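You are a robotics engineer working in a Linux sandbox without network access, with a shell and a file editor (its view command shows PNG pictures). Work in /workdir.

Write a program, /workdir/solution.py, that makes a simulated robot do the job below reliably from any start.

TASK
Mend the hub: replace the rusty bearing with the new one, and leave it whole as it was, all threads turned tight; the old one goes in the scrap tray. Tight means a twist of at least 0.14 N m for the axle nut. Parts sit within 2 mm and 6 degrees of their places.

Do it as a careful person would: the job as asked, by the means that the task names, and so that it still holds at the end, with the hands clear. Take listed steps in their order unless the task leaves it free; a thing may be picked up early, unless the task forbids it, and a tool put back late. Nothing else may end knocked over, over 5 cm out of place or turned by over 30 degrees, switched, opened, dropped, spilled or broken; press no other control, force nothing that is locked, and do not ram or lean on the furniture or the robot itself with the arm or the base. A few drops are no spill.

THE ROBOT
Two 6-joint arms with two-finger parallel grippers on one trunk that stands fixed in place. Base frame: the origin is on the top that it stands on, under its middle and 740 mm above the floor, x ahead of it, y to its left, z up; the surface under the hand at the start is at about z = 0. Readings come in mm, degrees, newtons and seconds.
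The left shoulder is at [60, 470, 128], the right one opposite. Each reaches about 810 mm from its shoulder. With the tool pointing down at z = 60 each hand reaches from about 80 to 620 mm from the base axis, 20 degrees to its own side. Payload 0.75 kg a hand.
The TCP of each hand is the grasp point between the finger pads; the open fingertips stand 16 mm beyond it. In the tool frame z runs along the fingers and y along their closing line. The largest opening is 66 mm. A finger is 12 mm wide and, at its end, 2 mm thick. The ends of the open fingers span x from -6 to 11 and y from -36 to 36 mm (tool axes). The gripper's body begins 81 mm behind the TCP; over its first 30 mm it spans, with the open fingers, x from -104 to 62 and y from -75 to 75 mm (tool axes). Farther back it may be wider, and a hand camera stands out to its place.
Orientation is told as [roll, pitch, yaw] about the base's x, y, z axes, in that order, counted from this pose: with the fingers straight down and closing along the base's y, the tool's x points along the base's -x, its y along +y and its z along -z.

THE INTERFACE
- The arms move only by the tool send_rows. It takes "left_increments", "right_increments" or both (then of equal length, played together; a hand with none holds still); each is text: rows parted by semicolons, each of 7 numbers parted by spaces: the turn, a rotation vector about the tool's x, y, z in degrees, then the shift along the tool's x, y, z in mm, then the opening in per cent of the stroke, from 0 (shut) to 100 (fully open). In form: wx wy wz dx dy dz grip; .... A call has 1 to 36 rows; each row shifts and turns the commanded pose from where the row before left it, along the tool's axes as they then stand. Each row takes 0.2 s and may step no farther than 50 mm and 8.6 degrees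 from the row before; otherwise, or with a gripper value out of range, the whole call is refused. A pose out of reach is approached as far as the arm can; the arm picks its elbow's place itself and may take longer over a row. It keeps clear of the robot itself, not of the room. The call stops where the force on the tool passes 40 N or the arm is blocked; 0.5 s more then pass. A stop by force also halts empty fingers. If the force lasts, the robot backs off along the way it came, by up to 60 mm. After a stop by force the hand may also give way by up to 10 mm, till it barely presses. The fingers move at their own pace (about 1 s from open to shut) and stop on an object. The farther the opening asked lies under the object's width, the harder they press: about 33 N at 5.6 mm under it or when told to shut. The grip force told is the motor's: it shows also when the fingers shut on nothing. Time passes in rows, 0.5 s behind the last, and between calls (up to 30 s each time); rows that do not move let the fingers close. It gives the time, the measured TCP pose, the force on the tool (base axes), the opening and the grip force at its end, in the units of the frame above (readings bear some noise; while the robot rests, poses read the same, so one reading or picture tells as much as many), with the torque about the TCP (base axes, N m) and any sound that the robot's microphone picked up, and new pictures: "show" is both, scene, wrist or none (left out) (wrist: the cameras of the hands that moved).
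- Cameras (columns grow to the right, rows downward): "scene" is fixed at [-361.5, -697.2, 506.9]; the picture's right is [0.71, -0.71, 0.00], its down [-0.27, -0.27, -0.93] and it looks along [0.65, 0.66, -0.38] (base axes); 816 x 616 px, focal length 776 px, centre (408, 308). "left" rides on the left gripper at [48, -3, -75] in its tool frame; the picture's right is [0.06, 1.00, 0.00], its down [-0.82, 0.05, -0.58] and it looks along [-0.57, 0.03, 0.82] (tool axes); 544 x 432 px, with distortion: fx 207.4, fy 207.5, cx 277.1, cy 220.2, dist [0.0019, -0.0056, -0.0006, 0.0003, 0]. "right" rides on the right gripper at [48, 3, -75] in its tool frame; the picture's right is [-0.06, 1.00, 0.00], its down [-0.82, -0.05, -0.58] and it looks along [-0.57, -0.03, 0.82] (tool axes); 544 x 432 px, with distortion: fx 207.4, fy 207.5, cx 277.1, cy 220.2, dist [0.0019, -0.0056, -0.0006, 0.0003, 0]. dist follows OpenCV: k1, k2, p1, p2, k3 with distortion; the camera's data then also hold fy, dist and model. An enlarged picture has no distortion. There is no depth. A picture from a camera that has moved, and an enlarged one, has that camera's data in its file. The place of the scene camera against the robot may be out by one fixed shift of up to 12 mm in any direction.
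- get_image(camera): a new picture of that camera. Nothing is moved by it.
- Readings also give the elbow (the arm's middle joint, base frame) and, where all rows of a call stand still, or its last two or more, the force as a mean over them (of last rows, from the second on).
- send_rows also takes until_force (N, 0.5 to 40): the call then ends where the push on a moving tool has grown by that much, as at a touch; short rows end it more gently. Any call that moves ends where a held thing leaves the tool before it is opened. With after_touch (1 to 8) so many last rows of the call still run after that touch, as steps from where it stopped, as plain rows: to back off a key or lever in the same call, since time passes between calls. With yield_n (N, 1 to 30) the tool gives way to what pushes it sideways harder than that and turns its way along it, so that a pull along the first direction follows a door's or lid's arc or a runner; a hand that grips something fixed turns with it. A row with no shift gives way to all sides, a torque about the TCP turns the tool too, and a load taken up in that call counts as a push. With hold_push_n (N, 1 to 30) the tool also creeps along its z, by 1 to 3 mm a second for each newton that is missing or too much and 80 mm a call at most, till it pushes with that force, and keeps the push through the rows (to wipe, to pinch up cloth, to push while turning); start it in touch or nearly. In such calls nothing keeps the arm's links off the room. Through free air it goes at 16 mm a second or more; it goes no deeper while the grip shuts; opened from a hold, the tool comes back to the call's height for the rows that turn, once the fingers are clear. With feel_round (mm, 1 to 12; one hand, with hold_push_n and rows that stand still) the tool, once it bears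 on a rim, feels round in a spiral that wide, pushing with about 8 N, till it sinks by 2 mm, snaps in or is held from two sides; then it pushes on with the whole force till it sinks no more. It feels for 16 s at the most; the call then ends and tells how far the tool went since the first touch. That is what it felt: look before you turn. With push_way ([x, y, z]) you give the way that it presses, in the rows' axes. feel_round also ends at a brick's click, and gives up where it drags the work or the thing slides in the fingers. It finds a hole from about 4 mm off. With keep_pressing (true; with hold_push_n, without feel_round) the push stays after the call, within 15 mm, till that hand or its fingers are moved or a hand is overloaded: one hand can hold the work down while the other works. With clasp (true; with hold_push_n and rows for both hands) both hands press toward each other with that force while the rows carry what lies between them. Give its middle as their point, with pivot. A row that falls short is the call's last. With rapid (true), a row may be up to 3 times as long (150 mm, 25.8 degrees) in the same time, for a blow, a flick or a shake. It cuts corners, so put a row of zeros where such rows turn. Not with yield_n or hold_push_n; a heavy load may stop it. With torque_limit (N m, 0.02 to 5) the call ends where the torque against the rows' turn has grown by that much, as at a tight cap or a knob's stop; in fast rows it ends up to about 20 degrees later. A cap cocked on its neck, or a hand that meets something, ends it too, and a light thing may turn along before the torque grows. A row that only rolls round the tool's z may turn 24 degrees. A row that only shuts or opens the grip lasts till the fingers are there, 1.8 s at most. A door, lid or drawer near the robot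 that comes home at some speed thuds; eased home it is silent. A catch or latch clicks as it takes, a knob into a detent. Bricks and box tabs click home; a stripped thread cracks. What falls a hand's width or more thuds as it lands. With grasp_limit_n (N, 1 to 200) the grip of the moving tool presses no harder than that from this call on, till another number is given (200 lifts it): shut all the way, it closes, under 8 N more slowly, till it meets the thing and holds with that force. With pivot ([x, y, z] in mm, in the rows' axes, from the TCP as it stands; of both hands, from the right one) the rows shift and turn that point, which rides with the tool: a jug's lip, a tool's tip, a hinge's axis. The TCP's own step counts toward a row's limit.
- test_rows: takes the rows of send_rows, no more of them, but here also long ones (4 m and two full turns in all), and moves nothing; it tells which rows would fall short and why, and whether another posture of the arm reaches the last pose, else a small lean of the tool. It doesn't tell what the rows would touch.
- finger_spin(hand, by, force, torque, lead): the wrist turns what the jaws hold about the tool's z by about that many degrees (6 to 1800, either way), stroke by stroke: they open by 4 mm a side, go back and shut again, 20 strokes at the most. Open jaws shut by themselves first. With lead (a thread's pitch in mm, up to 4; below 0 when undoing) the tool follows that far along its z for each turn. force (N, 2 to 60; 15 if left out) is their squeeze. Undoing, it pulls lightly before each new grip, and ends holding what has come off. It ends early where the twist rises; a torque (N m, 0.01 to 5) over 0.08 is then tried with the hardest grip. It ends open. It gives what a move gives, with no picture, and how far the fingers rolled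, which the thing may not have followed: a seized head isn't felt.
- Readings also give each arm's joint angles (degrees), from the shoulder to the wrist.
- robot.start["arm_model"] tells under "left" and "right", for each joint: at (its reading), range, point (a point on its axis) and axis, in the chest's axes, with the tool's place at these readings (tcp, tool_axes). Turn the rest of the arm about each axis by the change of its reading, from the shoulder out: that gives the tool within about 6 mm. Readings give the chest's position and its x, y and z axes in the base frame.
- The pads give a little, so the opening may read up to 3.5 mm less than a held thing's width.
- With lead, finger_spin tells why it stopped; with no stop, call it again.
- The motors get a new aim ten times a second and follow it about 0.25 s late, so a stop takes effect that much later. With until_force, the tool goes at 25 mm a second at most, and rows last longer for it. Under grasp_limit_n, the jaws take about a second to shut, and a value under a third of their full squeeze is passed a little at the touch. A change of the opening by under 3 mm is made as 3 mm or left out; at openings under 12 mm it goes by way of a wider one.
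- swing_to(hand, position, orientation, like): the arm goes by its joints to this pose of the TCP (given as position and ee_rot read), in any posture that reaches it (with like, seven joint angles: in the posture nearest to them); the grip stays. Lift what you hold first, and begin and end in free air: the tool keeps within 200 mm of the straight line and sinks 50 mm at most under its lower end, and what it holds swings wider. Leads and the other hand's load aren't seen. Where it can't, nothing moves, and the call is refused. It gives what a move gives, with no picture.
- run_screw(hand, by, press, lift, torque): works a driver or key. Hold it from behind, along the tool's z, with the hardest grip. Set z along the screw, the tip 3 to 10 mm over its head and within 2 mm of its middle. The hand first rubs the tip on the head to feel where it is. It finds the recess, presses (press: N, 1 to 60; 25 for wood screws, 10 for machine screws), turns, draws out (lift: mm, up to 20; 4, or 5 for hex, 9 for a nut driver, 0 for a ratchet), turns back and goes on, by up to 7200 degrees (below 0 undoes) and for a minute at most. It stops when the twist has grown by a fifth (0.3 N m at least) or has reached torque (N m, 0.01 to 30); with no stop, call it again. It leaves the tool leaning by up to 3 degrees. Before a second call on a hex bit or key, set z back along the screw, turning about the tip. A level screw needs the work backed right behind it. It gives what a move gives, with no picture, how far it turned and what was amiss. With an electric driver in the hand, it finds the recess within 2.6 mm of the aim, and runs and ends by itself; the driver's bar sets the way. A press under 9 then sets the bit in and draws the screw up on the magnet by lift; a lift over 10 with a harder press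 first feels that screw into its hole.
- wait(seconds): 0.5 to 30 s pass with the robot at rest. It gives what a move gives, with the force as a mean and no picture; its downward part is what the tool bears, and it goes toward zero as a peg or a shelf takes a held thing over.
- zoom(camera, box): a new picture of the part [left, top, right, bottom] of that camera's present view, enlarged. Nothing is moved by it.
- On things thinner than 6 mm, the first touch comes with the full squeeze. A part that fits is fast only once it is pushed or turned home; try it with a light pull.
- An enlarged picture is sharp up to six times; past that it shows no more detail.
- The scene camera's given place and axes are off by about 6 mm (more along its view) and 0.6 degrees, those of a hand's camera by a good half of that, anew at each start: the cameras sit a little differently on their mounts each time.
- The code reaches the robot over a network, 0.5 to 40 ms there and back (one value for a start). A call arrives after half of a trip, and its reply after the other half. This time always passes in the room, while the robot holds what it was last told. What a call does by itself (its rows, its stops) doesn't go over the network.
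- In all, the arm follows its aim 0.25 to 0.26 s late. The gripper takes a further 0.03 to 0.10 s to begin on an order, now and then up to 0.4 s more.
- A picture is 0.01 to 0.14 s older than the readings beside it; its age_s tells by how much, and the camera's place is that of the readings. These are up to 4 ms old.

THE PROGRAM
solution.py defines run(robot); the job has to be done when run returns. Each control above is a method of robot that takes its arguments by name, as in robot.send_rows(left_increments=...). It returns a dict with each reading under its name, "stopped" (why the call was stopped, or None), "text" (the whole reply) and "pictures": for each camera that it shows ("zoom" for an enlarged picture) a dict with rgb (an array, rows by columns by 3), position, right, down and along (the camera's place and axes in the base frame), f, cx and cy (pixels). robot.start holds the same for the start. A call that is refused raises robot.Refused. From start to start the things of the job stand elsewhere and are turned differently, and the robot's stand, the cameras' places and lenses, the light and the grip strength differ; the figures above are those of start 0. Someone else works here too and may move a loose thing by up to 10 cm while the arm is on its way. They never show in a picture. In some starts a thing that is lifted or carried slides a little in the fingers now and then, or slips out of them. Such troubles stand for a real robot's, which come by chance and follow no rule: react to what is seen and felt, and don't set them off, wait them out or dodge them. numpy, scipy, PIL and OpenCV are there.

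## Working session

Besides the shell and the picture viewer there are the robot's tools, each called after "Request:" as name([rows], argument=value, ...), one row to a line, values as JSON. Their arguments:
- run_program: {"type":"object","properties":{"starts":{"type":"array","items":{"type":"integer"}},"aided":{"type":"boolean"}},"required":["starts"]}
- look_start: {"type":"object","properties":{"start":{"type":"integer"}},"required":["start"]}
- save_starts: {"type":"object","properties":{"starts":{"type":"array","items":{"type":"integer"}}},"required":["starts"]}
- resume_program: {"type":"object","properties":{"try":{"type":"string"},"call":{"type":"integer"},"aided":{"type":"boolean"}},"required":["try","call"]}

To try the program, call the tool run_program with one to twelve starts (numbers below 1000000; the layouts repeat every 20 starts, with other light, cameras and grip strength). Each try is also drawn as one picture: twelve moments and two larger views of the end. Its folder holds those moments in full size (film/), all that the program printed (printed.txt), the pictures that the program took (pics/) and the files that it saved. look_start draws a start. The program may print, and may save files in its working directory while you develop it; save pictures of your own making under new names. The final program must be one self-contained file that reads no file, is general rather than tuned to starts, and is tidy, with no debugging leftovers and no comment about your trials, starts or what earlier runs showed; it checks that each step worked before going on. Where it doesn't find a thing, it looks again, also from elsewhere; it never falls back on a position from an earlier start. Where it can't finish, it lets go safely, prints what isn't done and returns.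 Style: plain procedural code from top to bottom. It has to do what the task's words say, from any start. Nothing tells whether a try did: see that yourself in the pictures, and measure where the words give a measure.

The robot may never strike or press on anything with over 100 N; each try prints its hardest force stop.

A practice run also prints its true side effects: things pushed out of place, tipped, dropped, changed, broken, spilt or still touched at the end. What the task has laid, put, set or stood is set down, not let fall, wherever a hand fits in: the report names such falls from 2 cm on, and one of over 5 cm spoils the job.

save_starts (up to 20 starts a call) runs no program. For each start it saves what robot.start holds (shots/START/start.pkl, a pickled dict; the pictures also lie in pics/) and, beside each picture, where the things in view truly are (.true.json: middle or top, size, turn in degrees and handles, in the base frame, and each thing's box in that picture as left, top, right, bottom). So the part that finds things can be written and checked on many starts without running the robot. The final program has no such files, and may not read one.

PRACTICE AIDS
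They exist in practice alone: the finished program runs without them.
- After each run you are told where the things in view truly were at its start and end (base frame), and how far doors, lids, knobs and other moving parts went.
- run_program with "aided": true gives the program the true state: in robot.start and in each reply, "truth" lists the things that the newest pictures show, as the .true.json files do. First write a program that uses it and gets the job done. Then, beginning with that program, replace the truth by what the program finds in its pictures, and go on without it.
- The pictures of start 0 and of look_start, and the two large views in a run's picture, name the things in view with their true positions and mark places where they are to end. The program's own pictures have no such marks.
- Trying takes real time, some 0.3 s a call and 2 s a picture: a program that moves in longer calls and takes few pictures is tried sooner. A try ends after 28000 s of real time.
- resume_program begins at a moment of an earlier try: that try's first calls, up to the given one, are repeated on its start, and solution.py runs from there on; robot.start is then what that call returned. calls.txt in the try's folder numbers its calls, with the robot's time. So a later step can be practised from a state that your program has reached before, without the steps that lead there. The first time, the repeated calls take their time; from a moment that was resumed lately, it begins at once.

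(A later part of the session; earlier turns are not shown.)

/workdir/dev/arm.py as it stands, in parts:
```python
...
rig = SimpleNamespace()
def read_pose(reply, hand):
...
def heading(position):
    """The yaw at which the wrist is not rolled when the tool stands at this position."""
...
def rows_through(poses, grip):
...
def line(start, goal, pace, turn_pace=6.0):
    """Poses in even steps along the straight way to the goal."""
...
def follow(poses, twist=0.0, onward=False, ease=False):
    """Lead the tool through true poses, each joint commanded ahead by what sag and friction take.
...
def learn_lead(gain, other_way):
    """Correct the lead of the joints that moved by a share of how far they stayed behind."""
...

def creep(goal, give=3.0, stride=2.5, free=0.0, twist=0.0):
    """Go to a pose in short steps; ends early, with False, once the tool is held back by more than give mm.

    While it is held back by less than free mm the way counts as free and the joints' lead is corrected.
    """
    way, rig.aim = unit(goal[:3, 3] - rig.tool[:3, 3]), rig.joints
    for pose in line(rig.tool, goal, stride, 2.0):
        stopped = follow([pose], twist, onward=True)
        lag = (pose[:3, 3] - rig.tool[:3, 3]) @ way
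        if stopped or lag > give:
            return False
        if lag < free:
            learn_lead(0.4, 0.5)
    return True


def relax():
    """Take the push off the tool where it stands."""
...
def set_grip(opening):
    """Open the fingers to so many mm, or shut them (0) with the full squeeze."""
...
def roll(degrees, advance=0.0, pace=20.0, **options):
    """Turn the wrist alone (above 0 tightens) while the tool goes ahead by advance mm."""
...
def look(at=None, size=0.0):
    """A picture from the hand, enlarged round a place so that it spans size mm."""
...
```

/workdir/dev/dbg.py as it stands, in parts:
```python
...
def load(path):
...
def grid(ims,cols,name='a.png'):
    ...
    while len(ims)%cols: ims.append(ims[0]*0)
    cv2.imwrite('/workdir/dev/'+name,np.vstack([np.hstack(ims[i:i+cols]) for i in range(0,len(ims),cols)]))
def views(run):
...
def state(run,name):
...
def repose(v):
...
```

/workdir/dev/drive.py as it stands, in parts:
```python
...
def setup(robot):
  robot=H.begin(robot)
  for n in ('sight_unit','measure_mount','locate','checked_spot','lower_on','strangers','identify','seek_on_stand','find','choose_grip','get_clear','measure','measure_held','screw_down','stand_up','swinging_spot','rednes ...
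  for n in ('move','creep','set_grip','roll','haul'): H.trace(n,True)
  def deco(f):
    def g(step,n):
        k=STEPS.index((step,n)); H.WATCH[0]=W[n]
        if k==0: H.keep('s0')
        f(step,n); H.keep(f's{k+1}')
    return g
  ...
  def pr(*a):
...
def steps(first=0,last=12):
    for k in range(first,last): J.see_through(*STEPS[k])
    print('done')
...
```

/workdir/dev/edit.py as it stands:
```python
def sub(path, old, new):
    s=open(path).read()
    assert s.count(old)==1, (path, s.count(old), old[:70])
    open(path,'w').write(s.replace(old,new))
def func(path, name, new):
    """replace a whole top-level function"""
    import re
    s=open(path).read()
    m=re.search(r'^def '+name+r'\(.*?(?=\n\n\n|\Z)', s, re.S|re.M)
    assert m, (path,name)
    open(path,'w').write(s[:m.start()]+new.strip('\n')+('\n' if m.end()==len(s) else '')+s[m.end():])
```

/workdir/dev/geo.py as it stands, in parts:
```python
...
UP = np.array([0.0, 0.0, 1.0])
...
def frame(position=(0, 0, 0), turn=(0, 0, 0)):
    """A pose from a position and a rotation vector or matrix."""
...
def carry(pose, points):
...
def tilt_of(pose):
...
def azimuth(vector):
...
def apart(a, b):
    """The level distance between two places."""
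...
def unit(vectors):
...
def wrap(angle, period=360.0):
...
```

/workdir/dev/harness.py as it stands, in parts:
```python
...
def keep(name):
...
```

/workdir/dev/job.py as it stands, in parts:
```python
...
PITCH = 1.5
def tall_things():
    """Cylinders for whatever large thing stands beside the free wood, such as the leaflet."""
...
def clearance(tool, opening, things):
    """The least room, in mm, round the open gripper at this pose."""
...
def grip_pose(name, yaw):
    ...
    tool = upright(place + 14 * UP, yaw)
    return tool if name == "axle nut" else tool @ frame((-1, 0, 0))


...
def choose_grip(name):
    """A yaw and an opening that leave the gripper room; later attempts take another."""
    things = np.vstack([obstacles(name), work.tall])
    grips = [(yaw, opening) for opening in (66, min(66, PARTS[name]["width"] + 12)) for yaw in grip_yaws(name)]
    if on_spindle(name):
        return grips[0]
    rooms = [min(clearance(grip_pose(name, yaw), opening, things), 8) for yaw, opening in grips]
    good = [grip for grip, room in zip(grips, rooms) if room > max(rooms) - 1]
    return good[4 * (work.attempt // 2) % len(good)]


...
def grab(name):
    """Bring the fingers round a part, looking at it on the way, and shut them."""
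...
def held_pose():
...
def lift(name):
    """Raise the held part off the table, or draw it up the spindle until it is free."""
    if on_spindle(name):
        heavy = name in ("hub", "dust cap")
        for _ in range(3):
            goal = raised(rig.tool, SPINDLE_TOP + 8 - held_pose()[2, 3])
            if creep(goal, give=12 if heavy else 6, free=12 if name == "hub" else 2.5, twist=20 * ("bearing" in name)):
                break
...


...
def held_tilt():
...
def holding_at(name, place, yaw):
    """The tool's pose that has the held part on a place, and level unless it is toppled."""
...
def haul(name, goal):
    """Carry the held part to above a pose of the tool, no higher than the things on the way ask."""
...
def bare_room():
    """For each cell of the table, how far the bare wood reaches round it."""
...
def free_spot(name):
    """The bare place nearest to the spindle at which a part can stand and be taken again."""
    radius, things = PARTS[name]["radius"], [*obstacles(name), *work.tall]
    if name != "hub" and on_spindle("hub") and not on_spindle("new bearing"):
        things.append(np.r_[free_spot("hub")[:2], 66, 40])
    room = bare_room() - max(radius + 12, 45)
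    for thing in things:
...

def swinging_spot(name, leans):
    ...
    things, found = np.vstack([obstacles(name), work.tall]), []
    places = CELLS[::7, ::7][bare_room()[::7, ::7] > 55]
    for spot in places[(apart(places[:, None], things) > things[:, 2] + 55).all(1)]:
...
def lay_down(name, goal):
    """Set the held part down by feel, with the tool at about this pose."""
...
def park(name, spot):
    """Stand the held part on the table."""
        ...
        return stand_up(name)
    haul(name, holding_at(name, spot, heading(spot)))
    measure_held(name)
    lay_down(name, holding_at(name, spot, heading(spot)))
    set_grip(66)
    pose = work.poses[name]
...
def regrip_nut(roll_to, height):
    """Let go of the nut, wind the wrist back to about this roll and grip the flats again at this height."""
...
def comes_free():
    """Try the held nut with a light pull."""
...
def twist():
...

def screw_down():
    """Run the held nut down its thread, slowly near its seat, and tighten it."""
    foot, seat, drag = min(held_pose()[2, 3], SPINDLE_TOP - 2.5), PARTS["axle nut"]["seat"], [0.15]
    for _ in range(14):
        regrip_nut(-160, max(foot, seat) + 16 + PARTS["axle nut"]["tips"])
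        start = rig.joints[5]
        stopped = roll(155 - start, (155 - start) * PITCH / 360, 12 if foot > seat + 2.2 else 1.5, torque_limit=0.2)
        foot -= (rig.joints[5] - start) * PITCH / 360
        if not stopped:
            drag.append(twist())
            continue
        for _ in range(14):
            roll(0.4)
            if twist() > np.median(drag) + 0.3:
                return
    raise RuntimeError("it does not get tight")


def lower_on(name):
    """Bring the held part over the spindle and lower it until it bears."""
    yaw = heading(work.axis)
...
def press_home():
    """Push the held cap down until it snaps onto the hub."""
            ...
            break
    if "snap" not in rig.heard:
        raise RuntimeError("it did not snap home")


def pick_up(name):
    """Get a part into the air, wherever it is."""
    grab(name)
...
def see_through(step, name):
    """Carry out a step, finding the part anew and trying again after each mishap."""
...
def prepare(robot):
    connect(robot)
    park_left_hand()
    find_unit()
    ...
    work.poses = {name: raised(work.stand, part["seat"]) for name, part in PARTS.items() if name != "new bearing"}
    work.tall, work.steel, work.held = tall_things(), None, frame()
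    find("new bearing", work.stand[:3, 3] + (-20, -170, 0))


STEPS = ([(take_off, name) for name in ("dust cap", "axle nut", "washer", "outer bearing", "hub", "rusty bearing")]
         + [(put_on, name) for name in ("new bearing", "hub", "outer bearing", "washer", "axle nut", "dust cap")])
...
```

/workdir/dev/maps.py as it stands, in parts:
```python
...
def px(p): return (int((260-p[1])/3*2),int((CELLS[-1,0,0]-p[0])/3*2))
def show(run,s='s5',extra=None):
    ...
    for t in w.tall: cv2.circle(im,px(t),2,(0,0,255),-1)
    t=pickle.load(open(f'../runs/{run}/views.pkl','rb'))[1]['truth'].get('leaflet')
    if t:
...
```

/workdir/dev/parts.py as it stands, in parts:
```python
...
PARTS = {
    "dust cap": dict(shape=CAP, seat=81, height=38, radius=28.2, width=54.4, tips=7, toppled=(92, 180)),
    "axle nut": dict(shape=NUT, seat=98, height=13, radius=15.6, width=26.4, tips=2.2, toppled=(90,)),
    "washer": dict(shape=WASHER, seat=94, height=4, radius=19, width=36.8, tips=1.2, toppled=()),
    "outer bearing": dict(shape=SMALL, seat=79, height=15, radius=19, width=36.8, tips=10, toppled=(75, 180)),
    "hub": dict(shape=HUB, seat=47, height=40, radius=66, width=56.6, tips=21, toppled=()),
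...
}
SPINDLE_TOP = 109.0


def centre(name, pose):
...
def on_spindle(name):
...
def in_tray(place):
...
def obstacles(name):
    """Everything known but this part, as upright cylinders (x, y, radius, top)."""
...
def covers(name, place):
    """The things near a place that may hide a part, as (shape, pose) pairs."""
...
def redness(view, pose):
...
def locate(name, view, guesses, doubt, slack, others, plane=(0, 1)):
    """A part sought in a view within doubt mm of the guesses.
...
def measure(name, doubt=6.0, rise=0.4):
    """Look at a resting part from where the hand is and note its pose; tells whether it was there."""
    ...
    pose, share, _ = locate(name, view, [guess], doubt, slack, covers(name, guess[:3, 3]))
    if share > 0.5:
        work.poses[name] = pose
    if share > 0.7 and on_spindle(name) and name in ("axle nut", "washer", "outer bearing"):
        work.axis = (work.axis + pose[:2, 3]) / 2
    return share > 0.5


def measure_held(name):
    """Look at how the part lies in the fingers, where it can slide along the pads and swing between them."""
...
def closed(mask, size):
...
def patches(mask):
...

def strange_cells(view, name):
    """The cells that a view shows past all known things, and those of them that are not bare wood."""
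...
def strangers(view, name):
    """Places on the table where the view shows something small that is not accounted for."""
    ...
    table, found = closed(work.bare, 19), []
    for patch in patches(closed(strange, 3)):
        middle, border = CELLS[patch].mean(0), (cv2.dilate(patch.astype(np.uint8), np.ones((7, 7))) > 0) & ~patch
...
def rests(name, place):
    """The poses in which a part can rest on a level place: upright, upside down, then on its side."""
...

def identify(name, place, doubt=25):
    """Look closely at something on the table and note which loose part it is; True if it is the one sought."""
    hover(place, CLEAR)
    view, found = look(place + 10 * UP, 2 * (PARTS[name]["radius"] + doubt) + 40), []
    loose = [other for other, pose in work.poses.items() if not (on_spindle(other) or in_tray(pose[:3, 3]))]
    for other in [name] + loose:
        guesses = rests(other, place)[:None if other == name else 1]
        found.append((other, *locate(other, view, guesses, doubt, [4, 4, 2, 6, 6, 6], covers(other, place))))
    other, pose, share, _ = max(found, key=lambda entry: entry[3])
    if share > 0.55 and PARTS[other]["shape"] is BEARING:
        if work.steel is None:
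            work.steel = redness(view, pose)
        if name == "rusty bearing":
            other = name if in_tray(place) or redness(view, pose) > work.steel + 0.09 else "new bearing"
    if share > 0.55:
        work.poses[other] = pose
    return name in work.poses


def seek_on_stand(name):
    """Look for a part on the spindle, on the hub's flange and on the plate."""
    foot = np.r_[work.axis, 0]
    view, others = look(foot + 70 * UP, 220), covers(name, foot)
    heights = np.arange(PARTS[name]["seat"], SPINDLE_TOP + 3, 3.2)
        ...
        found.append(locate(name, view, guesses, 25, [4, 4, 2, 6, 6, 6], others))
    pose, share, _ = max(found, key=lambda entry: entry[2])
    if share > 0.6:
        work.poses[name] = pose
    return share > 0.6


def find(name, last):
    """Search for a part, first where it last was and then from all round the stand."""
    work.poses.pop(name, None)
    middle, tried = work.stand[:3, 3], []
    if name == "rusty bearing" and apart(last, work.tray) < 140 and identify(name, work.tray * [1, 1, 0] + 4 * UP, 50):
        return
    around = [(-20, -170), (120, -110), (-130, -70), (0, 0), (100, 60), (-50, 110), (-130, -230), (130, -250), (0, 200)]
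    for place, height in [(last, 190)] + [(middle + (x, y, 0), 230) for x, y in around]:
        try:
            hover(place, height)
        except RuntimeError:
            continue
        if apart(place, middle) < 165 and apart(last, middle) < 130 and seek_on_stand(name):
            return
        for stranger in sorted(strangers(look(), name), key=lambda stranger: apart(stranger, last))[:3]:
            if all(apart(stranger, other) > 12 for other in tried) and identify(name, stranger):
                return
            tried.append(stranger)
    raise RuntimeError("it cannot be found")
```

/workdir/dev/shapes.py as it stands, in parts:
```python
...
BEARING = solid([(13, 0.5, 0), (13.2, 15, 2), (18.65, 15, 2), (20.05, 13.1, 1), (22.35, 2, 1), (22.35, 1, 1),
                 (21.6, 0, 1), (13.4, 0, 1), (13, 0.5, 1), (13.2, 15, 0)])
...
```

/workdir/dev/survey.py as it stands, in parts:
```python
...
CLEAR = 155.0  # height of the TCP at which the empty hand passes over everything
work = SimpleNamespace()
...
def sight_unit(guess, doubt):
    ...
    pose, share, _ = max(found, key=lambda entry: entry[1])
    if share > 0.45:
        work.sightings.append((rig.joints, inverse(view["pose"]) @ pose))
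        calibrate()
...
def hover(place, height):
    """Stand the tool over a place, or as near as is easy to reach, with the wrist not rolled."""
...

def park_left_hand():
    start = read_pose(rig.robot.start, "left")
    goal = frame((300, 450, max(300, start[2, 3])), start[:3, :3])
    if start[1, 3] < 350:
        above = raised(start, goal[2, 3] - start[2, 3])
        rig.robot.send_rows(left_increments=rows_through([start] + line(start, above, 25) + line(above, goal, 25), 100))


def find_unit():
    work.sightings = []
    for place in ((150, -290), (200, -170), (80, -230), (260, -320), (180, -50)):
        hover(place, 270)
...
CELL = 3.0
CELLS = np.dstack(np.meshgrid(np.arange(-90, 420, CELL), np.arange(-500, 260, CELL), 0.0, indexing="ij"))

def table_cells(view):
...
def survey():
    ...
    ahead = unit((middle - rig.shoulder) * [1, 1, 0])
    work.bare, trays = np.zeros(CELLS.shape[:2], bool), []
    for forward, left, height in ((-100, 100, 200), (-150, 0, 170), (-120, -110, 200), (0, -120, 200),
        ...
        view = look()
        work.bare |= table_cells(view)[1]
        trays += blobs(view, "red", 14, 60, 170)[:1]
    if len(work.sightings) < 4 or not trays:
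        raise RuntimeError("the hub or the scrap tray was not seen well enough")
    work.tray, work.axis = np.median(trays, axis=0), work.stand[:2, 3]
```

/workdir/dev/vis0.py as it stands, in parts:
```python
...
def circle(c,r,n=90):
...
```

```bash
cd /workdir/dev; python - <<'EOF'
from edit import *
func('arm.py','creep','''
def creep(goal, give=3.0, stride=2.5, free=0.0, twist=0.0):
    """Go to a pose in short steps; ends early, with False, once something holds the tool back by give mm.

    While it is held back by less than free mm the way counts as free and the joints' lead is corrected.
    """
    way, rig.aim = unit(goal[:3, 3] - rig.tool[:3, 3]), rig.joints
    for pose in line(rig.tool, goal, stride, 2.0):
        stopped = follow([pose], twist, onward=True)
        lag, push = (pose[:3, 3] - rig.tool[:3, 3]) @ way, -way @ rig.reply["right_contact_force"]
        if stopped or lag > give + 4 * (push < 7.5):
            return False
        if lag < free:
            learn_lead(0.4, 0.5)
    return True
''')
func('survey.py','park_left_hand','''
def park_left_hand():
    """Draw the idle hand back to its own side, where it is out of the right hand's way."""
    pose = read_pose(rig.robot.start, "left")
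    goal = frame((290, 450, pose[2, 3] + 20), pose[:3, :3])
    for _ in range(4):
        if pose[1, 3] > 350:
            return
        pose = read_pose(rig.robot.send_rows(left_increments=rows_through([pose] + line(pose, goal, 25), 100)), "left")
    raise RuntimeError("the left hand is in the way")
''')
sub('survey.py','np.arange(-90, 420, CELL)','np.arange(-90, 530, CELL)')
sub('survey.py','''    work.bare, trays = np.zeros(CELLS.shape[:2], bool), []''','''    maps, trays = [], []''')
sub('survey.py','''        work.bare |= table_cells(view)[1]
''','''        maps.append(table_cells(view))
''')
sub('survey.py','''    work.tray, work.axis = np.median''','''    work.seen, work.bare = np.any(maps, axis=0)
    work.tray, work.axis = np.median''')
sub('parts.py','''    if share > 0.5:
        work.poses[name] = pose''','''    if share > 0.45:
        work.poses[name] = pose''')
sub('parts.py','''    return share > 0.5
''','''    return share > 0.45
''')
sub('parts.py','''def strange_cells(view, name):''','''def depth_in(mask):
    return CELL * cv2.distanceTransform(np.pad(mask, 1).astype(np.uint8), cv2.DIST_L2, 5)[1:-1, 1:-1]


def map_large_things():
    """Note the cells of whatever large thing stands beside the work, such as the leaflet, and fence it in."""
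    known = obstacles(None)
    taken = work.seen & (depth_in(work.bare) < 4) & (apart(CELLS[:, :, None], known) > known[:, 2] + 12).all(2)
    taken = cv2.morphologyEx(taken.astype(np.uint8), cv2.MORPH_OPEN, np.ones((5, 5)))
    work.large = np.zeros_like(work.bare)
    for patch in patches(taken):
        work.large |= patch & (depth_in(patch).max() > 30)
    fence = CELLS[np.abs(depth_in(work.large) - 18) < CELL / 2][::4]
    work.tall = np.column_stack([fence[:, :2], np.zeros(len(fence)), np.full(len(fence), 400)])


def strange_cells(view, name):''')
sub('parts.py','''    for patch in patches(closed(strange, 3)):''','''    for patch in patches(closed(strange, 3) | work.large):''')
func('parts.py','identify','''
def identify(name, place, doubt=25):
    """Look at something from two sides and note which loose part it is; True if it is the one sought."""
    hover(place, CLEAR)
    view, found = look(place + 10 * UP, 2 * (PARTS[name]["radius"] + doubt) + 40), []
    loose = [other for other, pose in work.poses.items() if not (on_spindle(other) or in_tray(pose[:3, 3]))]
    for other in [name] + loose:
        guesses = rests(other, place)[:None if other == name else 1]
        found.append((other, *locate(other, view, guesses, doubt, [4, 4, 2, 6, 6, 6], covers(other, place))))
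    other, pose, _, merit = max(found, key=lambda entry: entry[3])
    if merit < 0.8:
        return False
    tone = redness(view, pose)
    if name == "rusty bearing" and PARTS[other]["shape"] is BEARING:
        other = name if in_tray(place) or tone > work.steel + 0.09 else "new bearing"
    before, work.poses = work.poses, {**work.poses, other: pose}
    roll(70)
    if not measure(other, 6, rise=1.0):
        work.poses = before
    elif other == "new bearing" and on_spindle("rusty bearing"):
        work.steel = tone
    return name in work.poses
''')
func('parts.py','find','''
def find(name, last):
    """Search for a part, first where it last was and then from all round the stand."""
    work.poses.pop(name, None)
    middle, tried = work.stand[:3, 3], []
    if name == "rusty bearing" and apart(last, work.tray) < 140 and identify(name, work.tray * [1, 1, 0] + 4 * UP, 50):
        return
    shift = carry(frame(turn=(0, 0, 137 * work.attempt)), (20, 0, 0))
    for place, height in [(last, 190)] + [(middle + shift + (x, y, 0), 230) for x, y in LOOKOUTS]:
        try:
            hover(place, height)
        except RuntimeError:
            continue
        if apart(place, middle) < 165 and apart(last, middle) < 130 and seek_on_stand(name):
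            return
        for stranger in sorted(strangers(look(), name), key=lambda stranger: apart(stranger, last))[:3]:
            if all(apart(stranger, other) > 12 for other in tried) and identify(name, stranger):
                return
            tried.append(stranger)
    raise RuntimeError("it cannot be found")
''')
sub('parts.py','''SPINDLE_TOP = 109.0
''','''SPINDLE_TOP = 109.0
LOOKOUTS = [(-20, -170), (110, -110), (-130, -70), (0, 0), (90, 60), (-50, 110), (-130, -210), (120, -250), (0, 200)]
''')
sub('parts.py','''    pose, share, _ = max(found, key=lambda entry: entry[2])
    if share > 0.6:
        work.poses[name] = pose
    return share > 0.6
''','''    pose, share, merit = max(found, key=lambda entry: entry[2])
    if share > 0.55 and merit > 1.2:
        work.poses[name] = pose
    return name in work.poses
''')
# job
s=open('job.py').read()
import re
s=re.sub(r'def tall_things\(\):.*?\n\n\n','',s,count=1,flags=re.S)
s=re.sub(r'def bare_room\(\):.*?\n\n\n','',s,count=1,flags=re.S)
s=s.replace('room = bare_room() - max','room = depth_in(closed(work.bare, 3)) - max').replace('bare_room()[::7, ::7]','depth_in(closed(work.bare, 3))[::7, ::7]')
open('job.py','w').write(s)
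sub('job.py','''    work.tall, work.steel, work.held = tall_things(), None, frame()
    find("new bearing", work.stand[:3, 3] + (-20, -170, 0))
''','''    work.held = frame()
    map_large_things()
''')
sub('job.py','''STEPS = ([(take_off''','''def look_for(name):
    if name not in work.poses:
        find(name, work.stand[:3, 3] + (*LOOKOUTS[0], 0))


STEPS = ([(look_for, "new bearing")]
         + [(take_off''')
sub('job.py','''    haul(name, holding_at(name, spot, heading(spot)))
    measure_held(name)
    lay_down(name, holding_at(name, spot, heading(spot)))
''','''    things = np.vstack([obstacles(name), work.tall])
    yaw = max(heading(spot) + np.array([0, 30, -30, 60, -60, 90, -90, 120, -120]),
              key=lambda yaw: min(clearance(holding_at(name, spot, yaw), 66, things), 20))
    haul(name, holding_at(name, spot, yaw))
    measure_held(name)
    lay_down(name, holding_at(name, spot, yaw))
''')
sub('job.py','''give=12 if heavy else 6,''','''give=12 if heavy else 7.5,''')
func('job.py','screw_down','''
def screw_down():
    """Run the held nut down its thread, slowly near its seat, and tighten it."""
    foot, seat, drag = min(held_pose()[2, 3], SPINDLE_TOP - 2.5), PARTS["axle nut"]["seat"], [0.15]
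    for stroke in range(60):
        if stroke == 0 or rig.joints[5] > 135:
            regrip_nut(-160, max(foot, seat) + 16 + PARTS["axle nut"]["tips"])
        start, pace = rig.joints[5], 12 if foot > seat + 2.2 else 1.5
        angle = min(155 - start, 35 * pace)
        stopped = roll(angle, angle * PITCH / 360, pace, torque_limit=0.2)
        foot -= (rig.joints[5] - start) * PITCH / 360
        if not stopped and twist() < np.median(drag) + 0.12:
            drag.append(twist())
            continue
        for _ in range(14):
            if twist() > np.median(drag) + 0.3:
                return
            roll(0.4)
    raise RuntimeError("it does not get tight")
''')
sub('job.py','''    if "snap" not in rig.heard:
        raise RuntimeError("it did not snap home")
''','''    if "snap" not in rig.heard:
        raise RuntimeError("it did not snap home")
    relax()
    if measure("hub", 3):  # the hub spins freely: turn it back to how it stood
        roll(wrap(azimuth(work.poses["hub"][:, 0]) - azimuth(work.stand[:, 0]), 90), pace=5)
''')
func('job.py','put_on','''
def seated(name, within):
    """Look down the spindle and tell whether a part sits in its place."""
    hover(work.axis, CLEAR + 15 * (name == "dust cap"))
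    seen = measure(name, 3, rise=1.5)
    return seen and abs(work.poses[name][2, 3] - PARTS[name]["seat"]) < within and tilt_of(work.poses[name]) < 5


def put_on(name):
    """Fit a part on the spindle and see that it sits in its place."""
    if name not in ("axle nut", "dust cap") and on_spindle(name) and seated(name, 1.5):
        return
    if name == "axle nut" and on_spindle(name) and work.poses[name][2, 3] < SPINDLE_TOP - 4 and not work.crossed:
        grab(name)
    else:
        pick_up(name)
        measure_held(name)
        if held_tilt() > 6:
            park(name, free_spot(name))
            return put_on(name)
        rig.heard = ""
        if lower_on(name) > 9:
            lift(name)
            raise RuntimeError("it does not go down to its seat")
        if name == "axle nut":
            roll(160 - rig.joints[5], (160 - rig.joints[5]) * PITCH / 360, 12, torque_limit=0.25)
            if comes_free():
                lift(name)
                raise RuntimeError("its thread did not catch")
    if name == "axle nut":
        screw_down()
    if name == "dust cap":
        press_home()
    relax()
    work.poses[name] = frame(np.r_[work.axis, PARTS[name]["seat"]], (0, 0, azimuth(held_pose()[:, 0])))
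    set_grip(66)
    work.crossed = name == "axle nut"
    if not seated(name, 2.0):
        raise RuntimeError("it does not sit in its place")
''')
sub('drive.py',"        if k==0: H.keep('s0')\n        f(step,n); H.keep(f's{k+1}')","        f(step,n); H.keep(f's{k}')")
sub('drive.py',"for k in range(first,last): J.see_through(*STEPS[k])","for k in range(first,last): J.see_through(*STEPS[k+1])")
sub('drive.py',"'press_home')","'press_home','seated')")
EOF
python - <<'EOF'
import sys; sys.path.insert(0,'/workdir/dev')
from maps import *
ims=[]
for k in (200,204,205,208,210,212):
    run=f'024_start{k}'; r,w=state(run,'s0'); V=views(run)
    Vs=[repose(v) for v in V if 'dist' in v and 7<=v['call']<=31][:7]
    w.seen,w.bare=np.any([table_cells(v) for v in Vs],axis=0); map_large_things()
    t=pickle.load(open(f'../runs/{run}/views.pkl','rb'))
    nb=[v['truth']['new bearing'] for v in t if 'new bearing' in v['truth']][0]['centre']
    w.poses['new bearing']=frame((nb[0],nb[1],0))
    for n in ("dust cap", "axle nut", "washer", "outer bearing", "hub"):
        p=free_spot(n); w.poses[n]=frame(p)
    im=np.zeros(w.bare.shape+(3,),np.uint8); im[w.bare]=(120,170,200); im[w.large]=(90,90,90)
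    im=cv2.resize(im[::-1,::-1],None,fx=2,fy=2,interpolation=0)
    for t_ in obstacles(None): cv2.circle(im,px(t_),int(t_[2]/1.5),(0,255,0),1)
    for t_ in w.tall: cv2.circle(im,px(t_),2,(0,0,255),-1)
    t=t[1]['truth'].get('leaflet')
    if t:
        P=carry(frame(t['centre'],(0,0,t['yaw'])),[(a*210,b*96,0) for a,b in ((1,1),(1,-1),(-1,-1),(-1,1))])
        cv2.polylines(im,[np.array([px(p) for p in P])],True,(255,0,255),1)
    ims.append(im)
grid(ims,3)
EOF
```

```text
(no output)
```

View /workdir/dev/a.png

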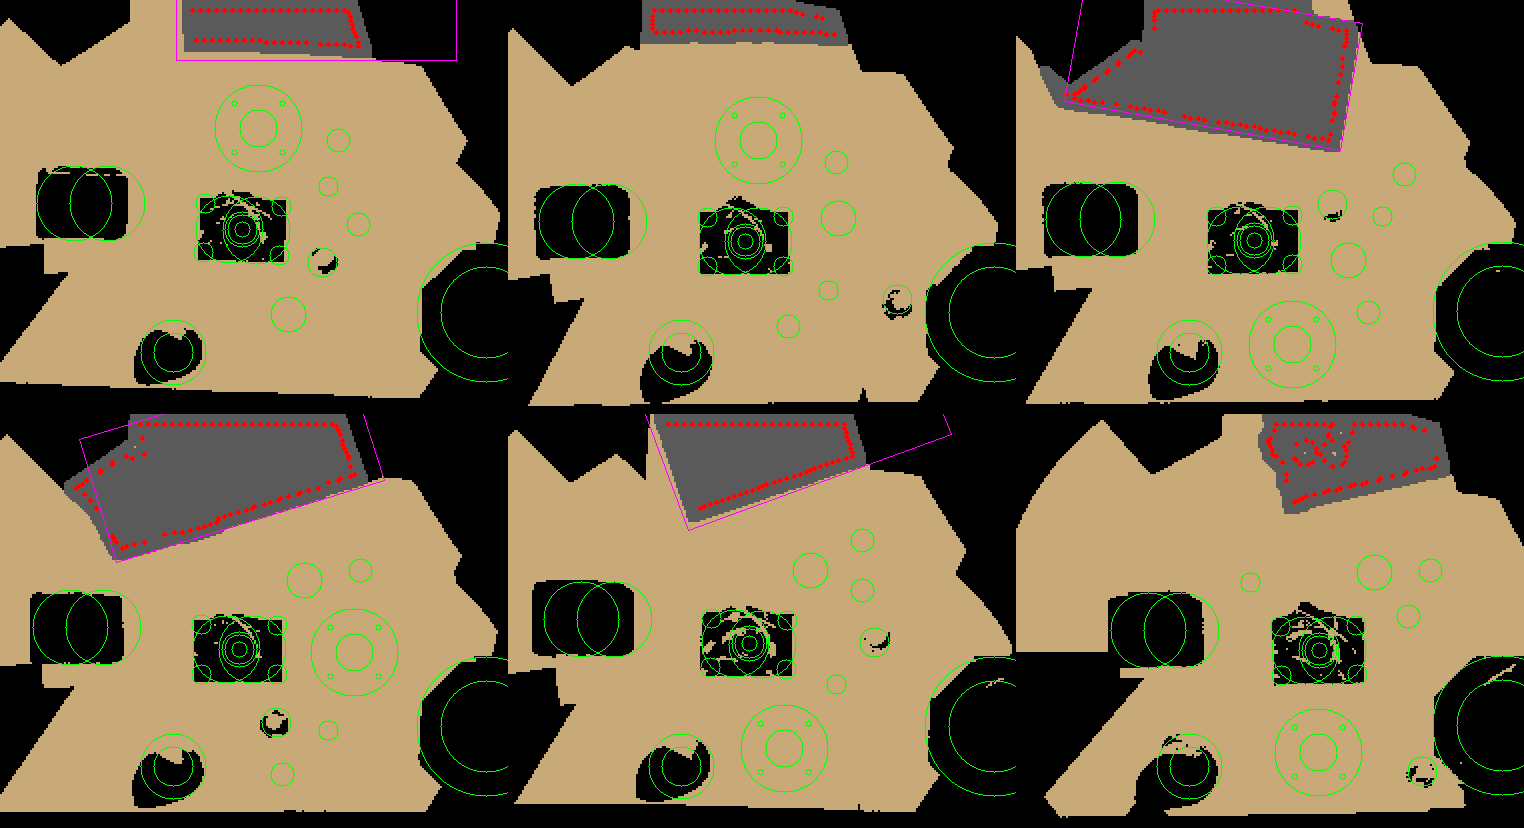

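```bash
cd /workdir/dev; sed -i 's/< CELL \/ 2\]\[::4\]/< CELL \/ 2][::3]/' parts.py; python -c "import drive"
```

```text
(no output)
```

Request:
run_program(starts=[222,231,213,214,215,216,217,218,219,221,223,229], aided=true)

```text
start 222: the program ran to its end; ended at 1106 s after 814 calls; force stops 0; side effects: none; picture: runs/025_start222/film.png
truly, at the start (base frame, mm): new bearing middle [140.0, -231.0, 8.0], turned -54.0 degrees; trailer hub middle [175.0, -100.0, 67.0], turned -90.0 degrees; dust cap middle [175.0, -100.0, 100.0], turned -90.0 degrees; scrap tray top [205.0, 130.0, 4.0], turned -90.0 degrees; fuse holder middle [270.0, 645.0, 10.0], turned -90.0 degrees; leaflet middle [473.0, -102.0, 133.0], turned -96.0 degrees; pushrod middle [280.0, -640.0, 42.0], turned -90.0 degrees; pushrod middle [280.0, -680.0, 42.0], turned -90.0 degrees; pushrod middle [280.0, -720.0, 42.0], turned -90.0 degrees; rocker arm middle [166.0, -670.0, 8.0], turned -90.0 degrees
truly, at the end (base frame, mm): trailer hub middle [175.0, -99.0, 67.0], turned -88.0 degrees; dust cap middle [175.0, -99.0, 100.0], turned 103.0 degrees; rusty bearing middle [203.0, 113.0, 12.0], turned -90.0 degrees; scrap tray top [205.0, 130.0, 4.0], turned -90.0 degrees; scrap tray middle [205.0, 130.0, 14.0], turned -90.0 degrees; leaflet middle [473.0, -102.0, 133.0], turned -96.0 degrees; fuse holder middle [270.0, 645.0, 10.0], turned -90.0 degrees
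[814] The hub is mended. /dust  175 -99 100 t0 y103

start 231: the program ran to its end; ended at 1006 s after 963 calls; force stops 0; side effects: none; picture: runs/025_start231/film.png
truly, at the start (base frame, mm): new bearing middle [278.0, -122.0, 8.0], turned -124.0 degrees; trailer hub middle [175.0, -100.0, 67.0], turned -90.0 degrees; dust cap middle [175.0, -100.0, 100.0], turned -90.0 degrees; scrap tray top [205.0, 130.0, 4.0], turned -90.0 degrees; leaflet middle [470.0, -38.0, 133.0], turned -99.0 degrees; scrap tray middle [205.0, 130.0, 14.0], turned -90.0 degrees
truly, at the end (base frame, mm): new bearing middle [175.0, -100.0, 50.0], turned -113.0 degrees; trailer hub middle [175.0, -99.0, 67.0], turned -79.0 degrees; small bearing middle [175.0, -100.0, 87.0], turned 28.0 degrees; thrust washer middle [176.0, -100.0, 96.0], turned -31.0 degrees; axle nut middle [66.0, -192.0, 7.0], turned 87.0 degrees; dust cap middle [152.0, -243.0, 19.0], turned -99.0 degrees; rusty bearing middle [204.0, 112.0, 12.0], turned -89.0 degrees; scrap tray top [205.0, 130.0, 4.0], turned -90.0 degrees; fuse holder middle [270.0, 645.0, 10.0], turned -90.0 degrees; pushrod middle [280.0, -760.0, 42.0], turned -90.0 degrees; pushrod middle [280.0, -720.0, 42.0], turned -90.0 degrees; pushrod middle [280.0, -680.0, 42.0], turned -90.0 degrees; pushrod holder middle [280.0, -740.0, 16.0], turned -90.0 degrees; pushrod middle [280.0, -640.0, 42.0], turned -90.0 degrees; rocker arm middle [166.0, -780.0, 8.0], turned -90.0 degrees; rocker arm middle [166.0, -835.0, 8.0], turned -90.0 degrees
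[176] axle nut: it slipped out of the fingers /axle  330 -237 7 t180 y7
[597] outer bearing: it slipped out of the fingers /small 83 -268 8 t0 y12
[731] axle nut: its thread did not catch /axle  175 -100 124 t179 y-176
[798] axle nut: its thread did not catch /axle  175 -100 123 t176 y-175
[847] axle nut: it cannot be found /axle  69 -193 7 t180 y88
[905] axle nut: its thread did not catch /axle  175 -99 124 t176 y-176
[945] axle nut: the arm did not get through (it fell short) /axle  66 -192 7 t180 y87
[948] axle nut: the arm did not get through (it fell short) /axle  66 -192 7 t180 y87
[951] axle nut: the arm did not get through (it fell short) /axle  66 -192 7 t180 y87
[954] axle nut: the arm did not get through (it fell short) /axle  66 -192 7 t180 y87
[957] axle nut: the arm did not get through (it fell short) /axle  66 -192 7 t180 y87
[960] axle nut: the arm did not get through (it fell short) /axle  66 -192 7 t180 y87
[963] Stopped: the arm did not get through (it fell short). Not done: put on the axle nut, put on the dust cap. /axle  66 -192 7 t180 y87

start 213: the program ran to its end; ended at 964 s after 819 calls; force stops 0; side effects: none; picture: runs/025_start213/film.png
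truly, at the start (base frame, mm): new bearing middle [204.0, -242.0, 8.0], turned 25.0 degrees; trailer hub middle [175.0, -100.0, 67.0], turned -90.0 degrees; dust cap middle [175.0, -100.0, 100.0], turned -90.0 degrees; scrap tray top [205.0, 130.0, 4.0], turned -90.0 degrees; fuse holder middle [270.0, 645.0, 10.0], turned -90.0 degrees; leaflet middle [428.0, -9.0, 133.0], turned -81.0 degrees
truly, at the end (base frame, mm): trailer hub middle [174.0, -100.0, 67.0], turned -89.0 degrees; dust cap middle [174.0, -100.0, 100.0], turned -121.0 degrees; rusty bearing middle [206.0, 113.0, 12.0], turned -89.0 degrees; scrap tray top [205.0, 130.0, 4.0], turned -90.0 degrees; leaflet middle [428.0, -9.0, 133.0], turned -81.0 degrees; scrap tray middle [205.0, 130.0, 14.0], turned -90.0 degrees; fuse holder middle [270.0, 645.0, 10.0], turned -90.0 degrees
[496] hub: it is not where it was /trail 22 -189 20 t0 y-82
[819] The hub is mended. /dust  174 -100 100 t0 y-121

start 214: the program ran to its end; ended at 1197 s after 1032 calls; force stops 0; side effects: none; picture: runs/025_start214/film.png
truly, at the start (base frame, mm): new bearing middle [227.0, -293.0, 8.0], turned 6.0 degrees; trailer hub middle [175.0, -100.0, 67.0], turned -90.0 degrees; dust cap middle [175.0, -100.0, 100.0], turned -90.0 degrees; scrap tray top [205.0, 130.0, 4.0], turned -90.0 degrees; leaflet middle [428.0, -196.0, 133.0], turned -81.0 degrees; fuse holder middle [270.0, 645.0, 10.0], turned -90.0 degrees; pushrod middle [280.0, -640.0, 42.0], turned -90.0 degrees
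truly, at the end (base frame, mm): trailer hub middle [174.0, -99.0, 67.0], turned -89.0 degrees; dust cap middle [174.0, -99.0, 100.0], turned -97.0 degrees; rusty bearing middle [207.0, 114.0, 12.0], turned -89.0 degrees; scrap tray top [205.0, 130.0, 4.0], turned -90.0 degrees; leaflet middle [428.0, -196.0, 133.0], turned -81.0 degrees; scrap tray middle [205.0, 130.0, 14.0], turned -90.0 degrees; fuse holder middle [270.0, 645.0, 10.0], turned -90.0 degrees
[441] new bearing: it slipped out of the fingers /new b 201 -217 10 t7 y34
[475] new bearing: it slipped out of the fingers /new b 207 -220 11 t9 y33
[505] new bearing: the arm did not get through (it fell short) /new b 207 -220 11 t9 y33
[508] new bearing: the arm did not get through (it fell short) /new b 207 -220 11 t9 y33
[511] new bearing: the arm did not get through (it fell short) /new b 207 -220 11 t9 y33
[514] new bearing: the arm did not get through (it fell short) /new b 207 -220 11 t9 y33
[635] new bearing: it does not sit in its place /new b 175 -100 50 t0 y-122
[775] washer: it slipped out of the fingers /thrus 220 -210 2 t0 y-90
[827] washer: it does not sit in its place /thrus 175 -100 96 t0 y27
[1032] The hub is mended. /dust  174 -99 100 t0 y-97

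start 215: the program ran to its end; ended at 931 s after 793 calls; force stops 0; side effects: none; picture: runs/025_start215/film.png
truly, at the start (base frame, mm): new bearing middle [226.0, -296.0, 8.0], turned -104.0 degrees; trailer hub middle [175.0, -150.0, 67.0], turned -90.0 degrees; dust cap middle [175.0, -150.0, 100.0], turned -90.0 degrees; scrap tray top [205.0, 80.0, 4.0], turned -90.0 degrees; fuse holder middle [270.0, 595.0, 10.0], turned -90.0 degrees; pushrod middle [280.0, -690.0, 42.0], turned -90.0 degrees; pushrod middle [280.0, -730.0, 42.0], turned -90.0 degrees
truly, at the end (base frame, mm): trailer hub middle [175.0, -150.0, 67.0], turned -89.0 degrees; dust cap middle [175.0, -150.0, 100.0], turned -112.0 degrees; rusty bearing middle [205.0, 58.0, 12.0], turned -91.0 degrees; scrap tray top [205.0, 81.0, 4.0], turned -90.0 degrees; scrap tray middle [205.0, 81.0, 14.0], turned -90.0 degrees; fuse holder middle [270.0, 595.0, 10.0], turned -90.0 degrees; leaflet middle [543.0, -41.0, 133.0], turned -99.0 degrees
[793] The hub is mended. /dust  175 -150 100 t0 y-112

start 216: the program ran to its end; ended at 963 s after 815 calls; force stops 1, the hardest at 40 N; side effects: none; picture: runs/025_start216/film.png
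truly, at the start (base frame, mm): new bearing middle [148.0, -237.0, 8.0], turned -134.0 degrees; trailer hub middle [175.0, -100.0, 67.0], turned -90.0 degrees; dust cap middle [175.0, -100.0, 100.0], turned -90.0 degrees; scrap tray top [205.0, 130.0, 4.0], turned -90.0 degrees; fuse holder middle [270.0, 645.0, 10.0], turned -90.0 degrees; leaflet middle [557.0, -70.0, 133.0], turned -84.0 degrees; pushrod middle [280.0, -640.0, 42.0], turned -90.0 degrees
truly, at the end (base frame, mm): trailer hub middle [176.0, -99.0, 67.0], turned -88.0 degrees; dust cap middle [176.0, -99.0, 100.0], turned 58.0 degrees; rusty bearing middle [203.0, 109.0, 12.0], turned -90.0 degrees; scrap tray top [205.0, 130.0, 4.0], turned -90.0 degrees; scrap tray middle [205.0, 130.0, 14.0], turned -90.0 degrees; fuse holder middle [270.0, 645.0, 10.0], turned -90.0 degrees; leaflet middle [557.0, -70.0, 133.0], turned -84.0 degrees
[815] The hub is mended. /dust  176 -99 100 t0 y58

start 217: the program ran to its end; ended at 975 s after 795 calls; force stops 0; side effects: none; picture: runs/025_start217/film.png
truly, at the start (base frame, mm): new bearing middle [131.0, -286.0, 8.0], turned 129.0 degrees; trailer hub middle [175.0, -100.0, 67.0], turned -90.0 degrees; dust cap middle [175.0, -100.0, 100.0], turned -90.0 degrees; scrap tray top [205.0, 130.0, 4.0], turned -90.0 degrees; fuse holder middle [270.0, 645.0, 10.0], turned -90.0 degrees; pushrod middle [280.0, -640.0, 42.0], turned -90.0 degrees; pushrod middle [280.0, -680.0, 42.0], turned -90.0 degrees; pushrod middle [280.0, -720.0, 42.0], turned -90.0 degrees; rocker arm middle [166.0, -670.0, 8.0], turned -90.0 degrees
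truly, at the end (base frame, mm): trailer hub middle [175.0, -100.0, 67.0], turned -90.0 degrees; dust cap middle [175.0, -100.0, 100.0], turned -10.0 degrees; rusty bearing middle [205.0, 112.0, 12.0], turned -89.0 degrees; scrap tray top [205.0, 130.0, 4.0], turned -90.0 degrees; leaflet middle [440.0, -48.0, 133.0], turned -104.0 degrees; scrap tray middle [205.0, 130.0, 14.0], turned -90.0 degrees; fuse holder middle [270.0, 645.0, 10.0], turned -90.0 degrees
[241] outer bearing: it slipped out of the fingers /small 175 -99 97 t7 y-89
[795] The hub is mended. /dust  175 -100 100 t0 y-10

start 218: the program ran to its end; ended at 931 s after 777 calls; force stops 0; side effects: none; picture: runs/025_start218/film.png
truly, at the start (base frame, mm): new bearing middle [27.0, -159.0, 8.0], turned 94.0 degrees; trailer hub middle [175.0, -100.0, 67.0], turned -90.0 degrees; dust cap middle [175.0, -100.0, 100.0], turned -90.0 degrees; scrap tray top [205.0, 130.0, 4.0], turned -90.0 degrees; leaflet middle [466.0, -230.0, 133.0], turned -96.0 degrees; fuse holder middle [270.0, 645.0, 10.0], turned -90.0 degrees; pushrod middle [280.0, -640.0, 42.0], turned -90.0 degrees
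truly, at the end (base frame, mm): trailer hub middle [175.0, -99.0, 67.0], turned -88.0 degrees; dust cap middle [175.0, -99.0, 100.0], turned -70.0 degrees; rusty bearing middle [207.0, 111.0, 12.0], turned -89.0 degrees; scrap tray top [205.0, 130.0, 4.0], turned -90.0 degrees; scrap tray middle [205.0, 130.0, 14.0], turned -90.0 degrees; leaflet middle [466.0, -230.0, 133.0], turned -96.0 degrees; fuse holder middle [270.0, 645.0, 10.0], turned -90.0 degrees
[777] The hub is mended. /dust  175 -99 100 t0 y-70

start 219: the program ran to its end; ended at 570 s after 555 calls; force stops 7, the hardest at 60 N; side effects: none; picture: runs/025_start219/film.png
truly, at the start (base frame, mm): new bearing middle [68.0, -315.0, 8.0], turned -148.0 degrees; trailer hub middle [175.0, -100.0, 67.0], turned -90.0 degrees; dust cap middle [175.0, -100.0, 100.0], turned -90.0 degrees; scrap tray top [205.0, 130.0, 4.0], turned -90.0 degrees; fuse holder middle [270.0, 645.0, 10.0], turned -90.0 degrees; pushrod middle [280.0, -640.0, 42.0], turned -90.0 degrees; pushrod middle [280.0, -680.0, 42.0], turned -90.0 degrees; pushrod middle [280.0, -720.0, 42.0], turned -90.0 degrees; rocker arm middle [166.0, -670.0, 8.0], turned -90.0 degrees; pushrod middle [280.0, -760.0, 42.0], turned -90.0 degrees; pushrod holder middle [280.0, -740.0, 16.0], turned -90.0 degrees
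truly, at the end (base frame, mm): new bearing middle [65.0, -312.0, 8.0], turned -143.0 degrees; trailer hub middle [21.0, -155.0, 20.0], turned -83.0 degrees; small bearing middle [317.0, -101.0, 8.0], turned -141.0 degrees; thrust washer middle [130.0, -236.0, 2.0], turned -122.0 degrees; axle nut middle [201.0, -240.0, 7.0], turned -153.0 degrees; dust cap middle [292.0, -182.0, 19.0], turned -174.0 degrees; rusty bearing middle [203.0, 112.0, 12.0], turned -89.0 degrees; scrap tray top [205.0, 131.0, 4.0], turned -90.0 degrees; scrap tray middle [205.0, 131.0, 14.0], turned -90.0 degrees; fuse holder middle [270.0, 645.0, 10.0], turned -90.0 degrees; leaflet middle [545.0, -14.0, 133.0], turned -103.0 degrees
[322] hub: it slipped out of the fingers /trail 176 -100 67 t0 y-90
[494] new bearing: the fingers did not get hold of it /new b 66 -314 8 t0 y-146
[537] new bearing: the fingers did not get hold of it /new b 65 -312 8 t0 y-145
[539] new bearing: the arm did not get through (it fell short) /new b 65 -312 8 t0 y-143
[541] new bearing: the arm did not get through (it fell short) /new b 65 -312 8 t0 y-143
[543] new bearing: the arm did not get through (it fell short) /new b 65 -312 8 t0 y-143
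[545] new bearing: the arm did not get through (it fell short) /new b 65 -312 8 t0 y-143
[547] new bearing: the arm did not get through (it fell short) /new b 65 -312 8 t0 y-143
[549] new bearing: the arm did not get through (stopped in row 3 (right hand): the force on the tool passed its limit at 43 N (the readings are from after the stop); the commanded pose is now the measured one) /new b 65 -312 8 t0 y-143
[551] new bearing: the arm did not get through (stopped in row 2 (right hand): the force on the tool passed its limit at 60 N (the readings are from after the stop); the commanded pose is now the measured one) /new b 65 -312 8 t0 y-143
[553] new bearing: the arm did not get through (stopped in row 3 (right hand): the force on the tool passed its limit at 50 N (the readings are from after the stop); the commanded pose is now the measured one) /new b 65 -312 8 t0 y-143
[555] Stopped: the arm did not get through (stopped in row 2 (right hand): the force on the tool passed its limit at 49 N (the readings are from after the stop); the commanded pose is now the measured one). Not done: put on the new bearing, put on the hub, put on the outer bearing, put on the washer, put on the axle nut, put on the dust cap. /new b 65 -312 8 t0 y-143

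start 221: the program ran to its end; ended at 1029 s after 867 calls; force stops 0; side effects: none; picture: runs/025_start221/film.png
truly, at the start (base frame, mm): new bearing middle [13.0, -137.0, 8.0], turned -58.0 degrees; trailer hub middle [125.0, -100.0, 67.0], turned -90.0 degrees; dust cap middle [125.0, -100.0, 100.0], turned -90.0 degrees; scrap tray top [155.0, 130.0, 4.0], turned -90.0 degrees; fuse holder middle [220.0, 645.0, 10.0], turned -90.0 degrees; leaflet middle [490.0, -62.0, 133.0], turned -87.0 degrees; pushrod middle [230.0, -640.0, 42.0], turned -90.0 degrees
truly, at the end (base frame, mm): trailer hub middle [125.0, -100.0, 67.0], turned -90.0 degrees; dust cap middle [125.0, -100.0, 100.0], turned -89.0 degrees; rusty bearing middle [156.0, 110.0, 12.0], turned -85.0 degrees; scrap tray top [155.0, 130.0, 4.0], turned -90.0 degrees; scrap tray middle [155.0, 130.0, 14.0], turned -90.0 degrees; fuse holder middle [220.0, 645.0, 10.0], turned -90.0 degrees; leaflet middle [490.0, -62.0, 133.0], turned -87.0 degrees
[261] outer bearing: it slipped out of the fingers /small 229 -158 8 t0 y-117
[424] rusty bearing: it slipped out of the fingers /rusty 125 -100 59 t5 y-91
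[867] The hub is mended. /dust  125 -100 100 t0 y-89

start 223: the program ran to its end; ended at 3580 s after 2297 calls; force stops 0; side effects: none; picture: runs/025_start223/film.png
truly, at the start (base frame, mm): new bearing middle [62.0, -310.0, 8.0], turned 178.0 degrees; trailer hub middle [175.0, -200.0, 67.0], turned -90.0 degrees; dust cap middle [175.0, -200.0, 100.0], turned -90.0 degrees; scrap tray top [205.0, 30.0, 4.0], turned -90.0 degrees; fuse holder middle [270.0, 545.0, 10.0], turned -90.0 degrees; leaflet middle [510.0, -119.0, 133.0], turned -89.0 degrees; leaflet middle [624.0, 780.0, 133.0], turned -90.0 degrees; pushrod middle [280.0, -740.0, 42.0], turned -90.0 degrees
truly, at the end (base frame, mm): trailer hub middle [175.0, -199.0, 67.0], turned -78.0 degrees; small bearing middle [175.0, -200.0, 87.0], turned -99.0 degrees; thrust washer middle [175.0, -199.0, 96.0], turned -114.0 degrees; axle nut middle [175.0, -200.0, 105.0], turned 158.0 degrees; dust cap middle [294.0, -278.0, 19.0], turned 174.0 degrees; rusty bearing middle [207.0, 5.0, 12.0], turned -91.0 degrees; scrap tray top [207.0, 30.0, 4.0], turned -89.0 degrees; scrap tray middle [207.0, 30.0, 14.0], turned -89.0 degrees; fuse holder middle [270.0, 545.0, 10.0], turned -90.0 degrees; leaflet middle [510.0, -119.0, 133.0], turned -89.0 degrees; leaflet middle [624.0, 780.0, 133.0], turned -90.0 degrees
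[467] new bearing: it does not sit in its place /new b 175 -200 50 t0 y145
[578] outer bearing: it does not sit in its place /small 175 -200 87 t1 y-95
[620] washer: it does not sit in its place /thrus 175 -200 96 t1 y82
[725] axle nut: it does not sit in its place /axle  175 -200 105 t0 y-23
[900] axle nut: it does not sit in its place /axle  175 -200 105 t0 y35
[1074] axle nut: it does not sit in its place /axle  175 -200 105 t0 y95
[1246] axle nut: it does not sit in its place /axle  175 -200 105 t0 y155
[1419] axle nut: it does not sit in its place /axle  175 -200 105 t0 y-143
[1603] axle nut: it does not sit in its place /axle  175 -200 105 t0 y-85
[1782] axle nut: it does not sit in its place /axle  175 -200 105 t0 y-21
[1967] axle nut: it does not sit in its place /axle  175 -200 105 t0 y36
[2127] axle nut: it does not sit in its place /axle  175 -200 105 t0 y96
[2293] axle nut: it does not sit in its place /axle  175 -200 105 t0 y158
[2297] Stopped: the axle nut would not go as it should. Not done: put on the axle nut, put on the dust cap. /axle  175 -200 105 t0 y158

start 229: the program ran to its end; ended at 965 s after 812 calls; force stops 1, the hardest at 40 N; side effects: none; picture: runs/025_start229/film.png
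truly, at the start (base frame, mm): new bearing middle [287.0, -80.0, 8.0], turned -169.0 degrees; trailer hub middle [175.0, -100.0, 67.0], turned -90.0 degrees; dust cap middle [175.0, -100.0, 100.0], turned -90.0 degrees; scrap tray top [205.0, 130.0, 4.0], turned -90.0 degrees; leaflet middle [483.0, -208.0, 133.0], turned -106.0 degrees; scrap tray middle [205.0, 130.0, 14.0], turned -90.0 degrees
truly, at the end (base frame, mm): new bearing middle [175.0, -100.0, 50.0], turned -151.0 degrees; trailer hub middle [174.0, -99.0, 67.0], turned -89.0 degrees; dust cap middle [174.0, -99.0, 100.0], turned -91.0 degrees; rusty bearing middle [207.0, 112.0, 12.0], turned -88.0 degrees; scrap tray top [205.0, 130.0, 4.0], turned -90.0 degrees; scrap tray middle [205.0, 130.0, 14.0], turned -90.0 degrees; fuse holder middle [270.0, 645.0, 10.0], turned -90.0 degrees; leaflet middle [483.0, -208.0, 133.0], turned -106.0 degrees
[812] The hub is mended. /dust  174 -99 100 t0 y-91
```

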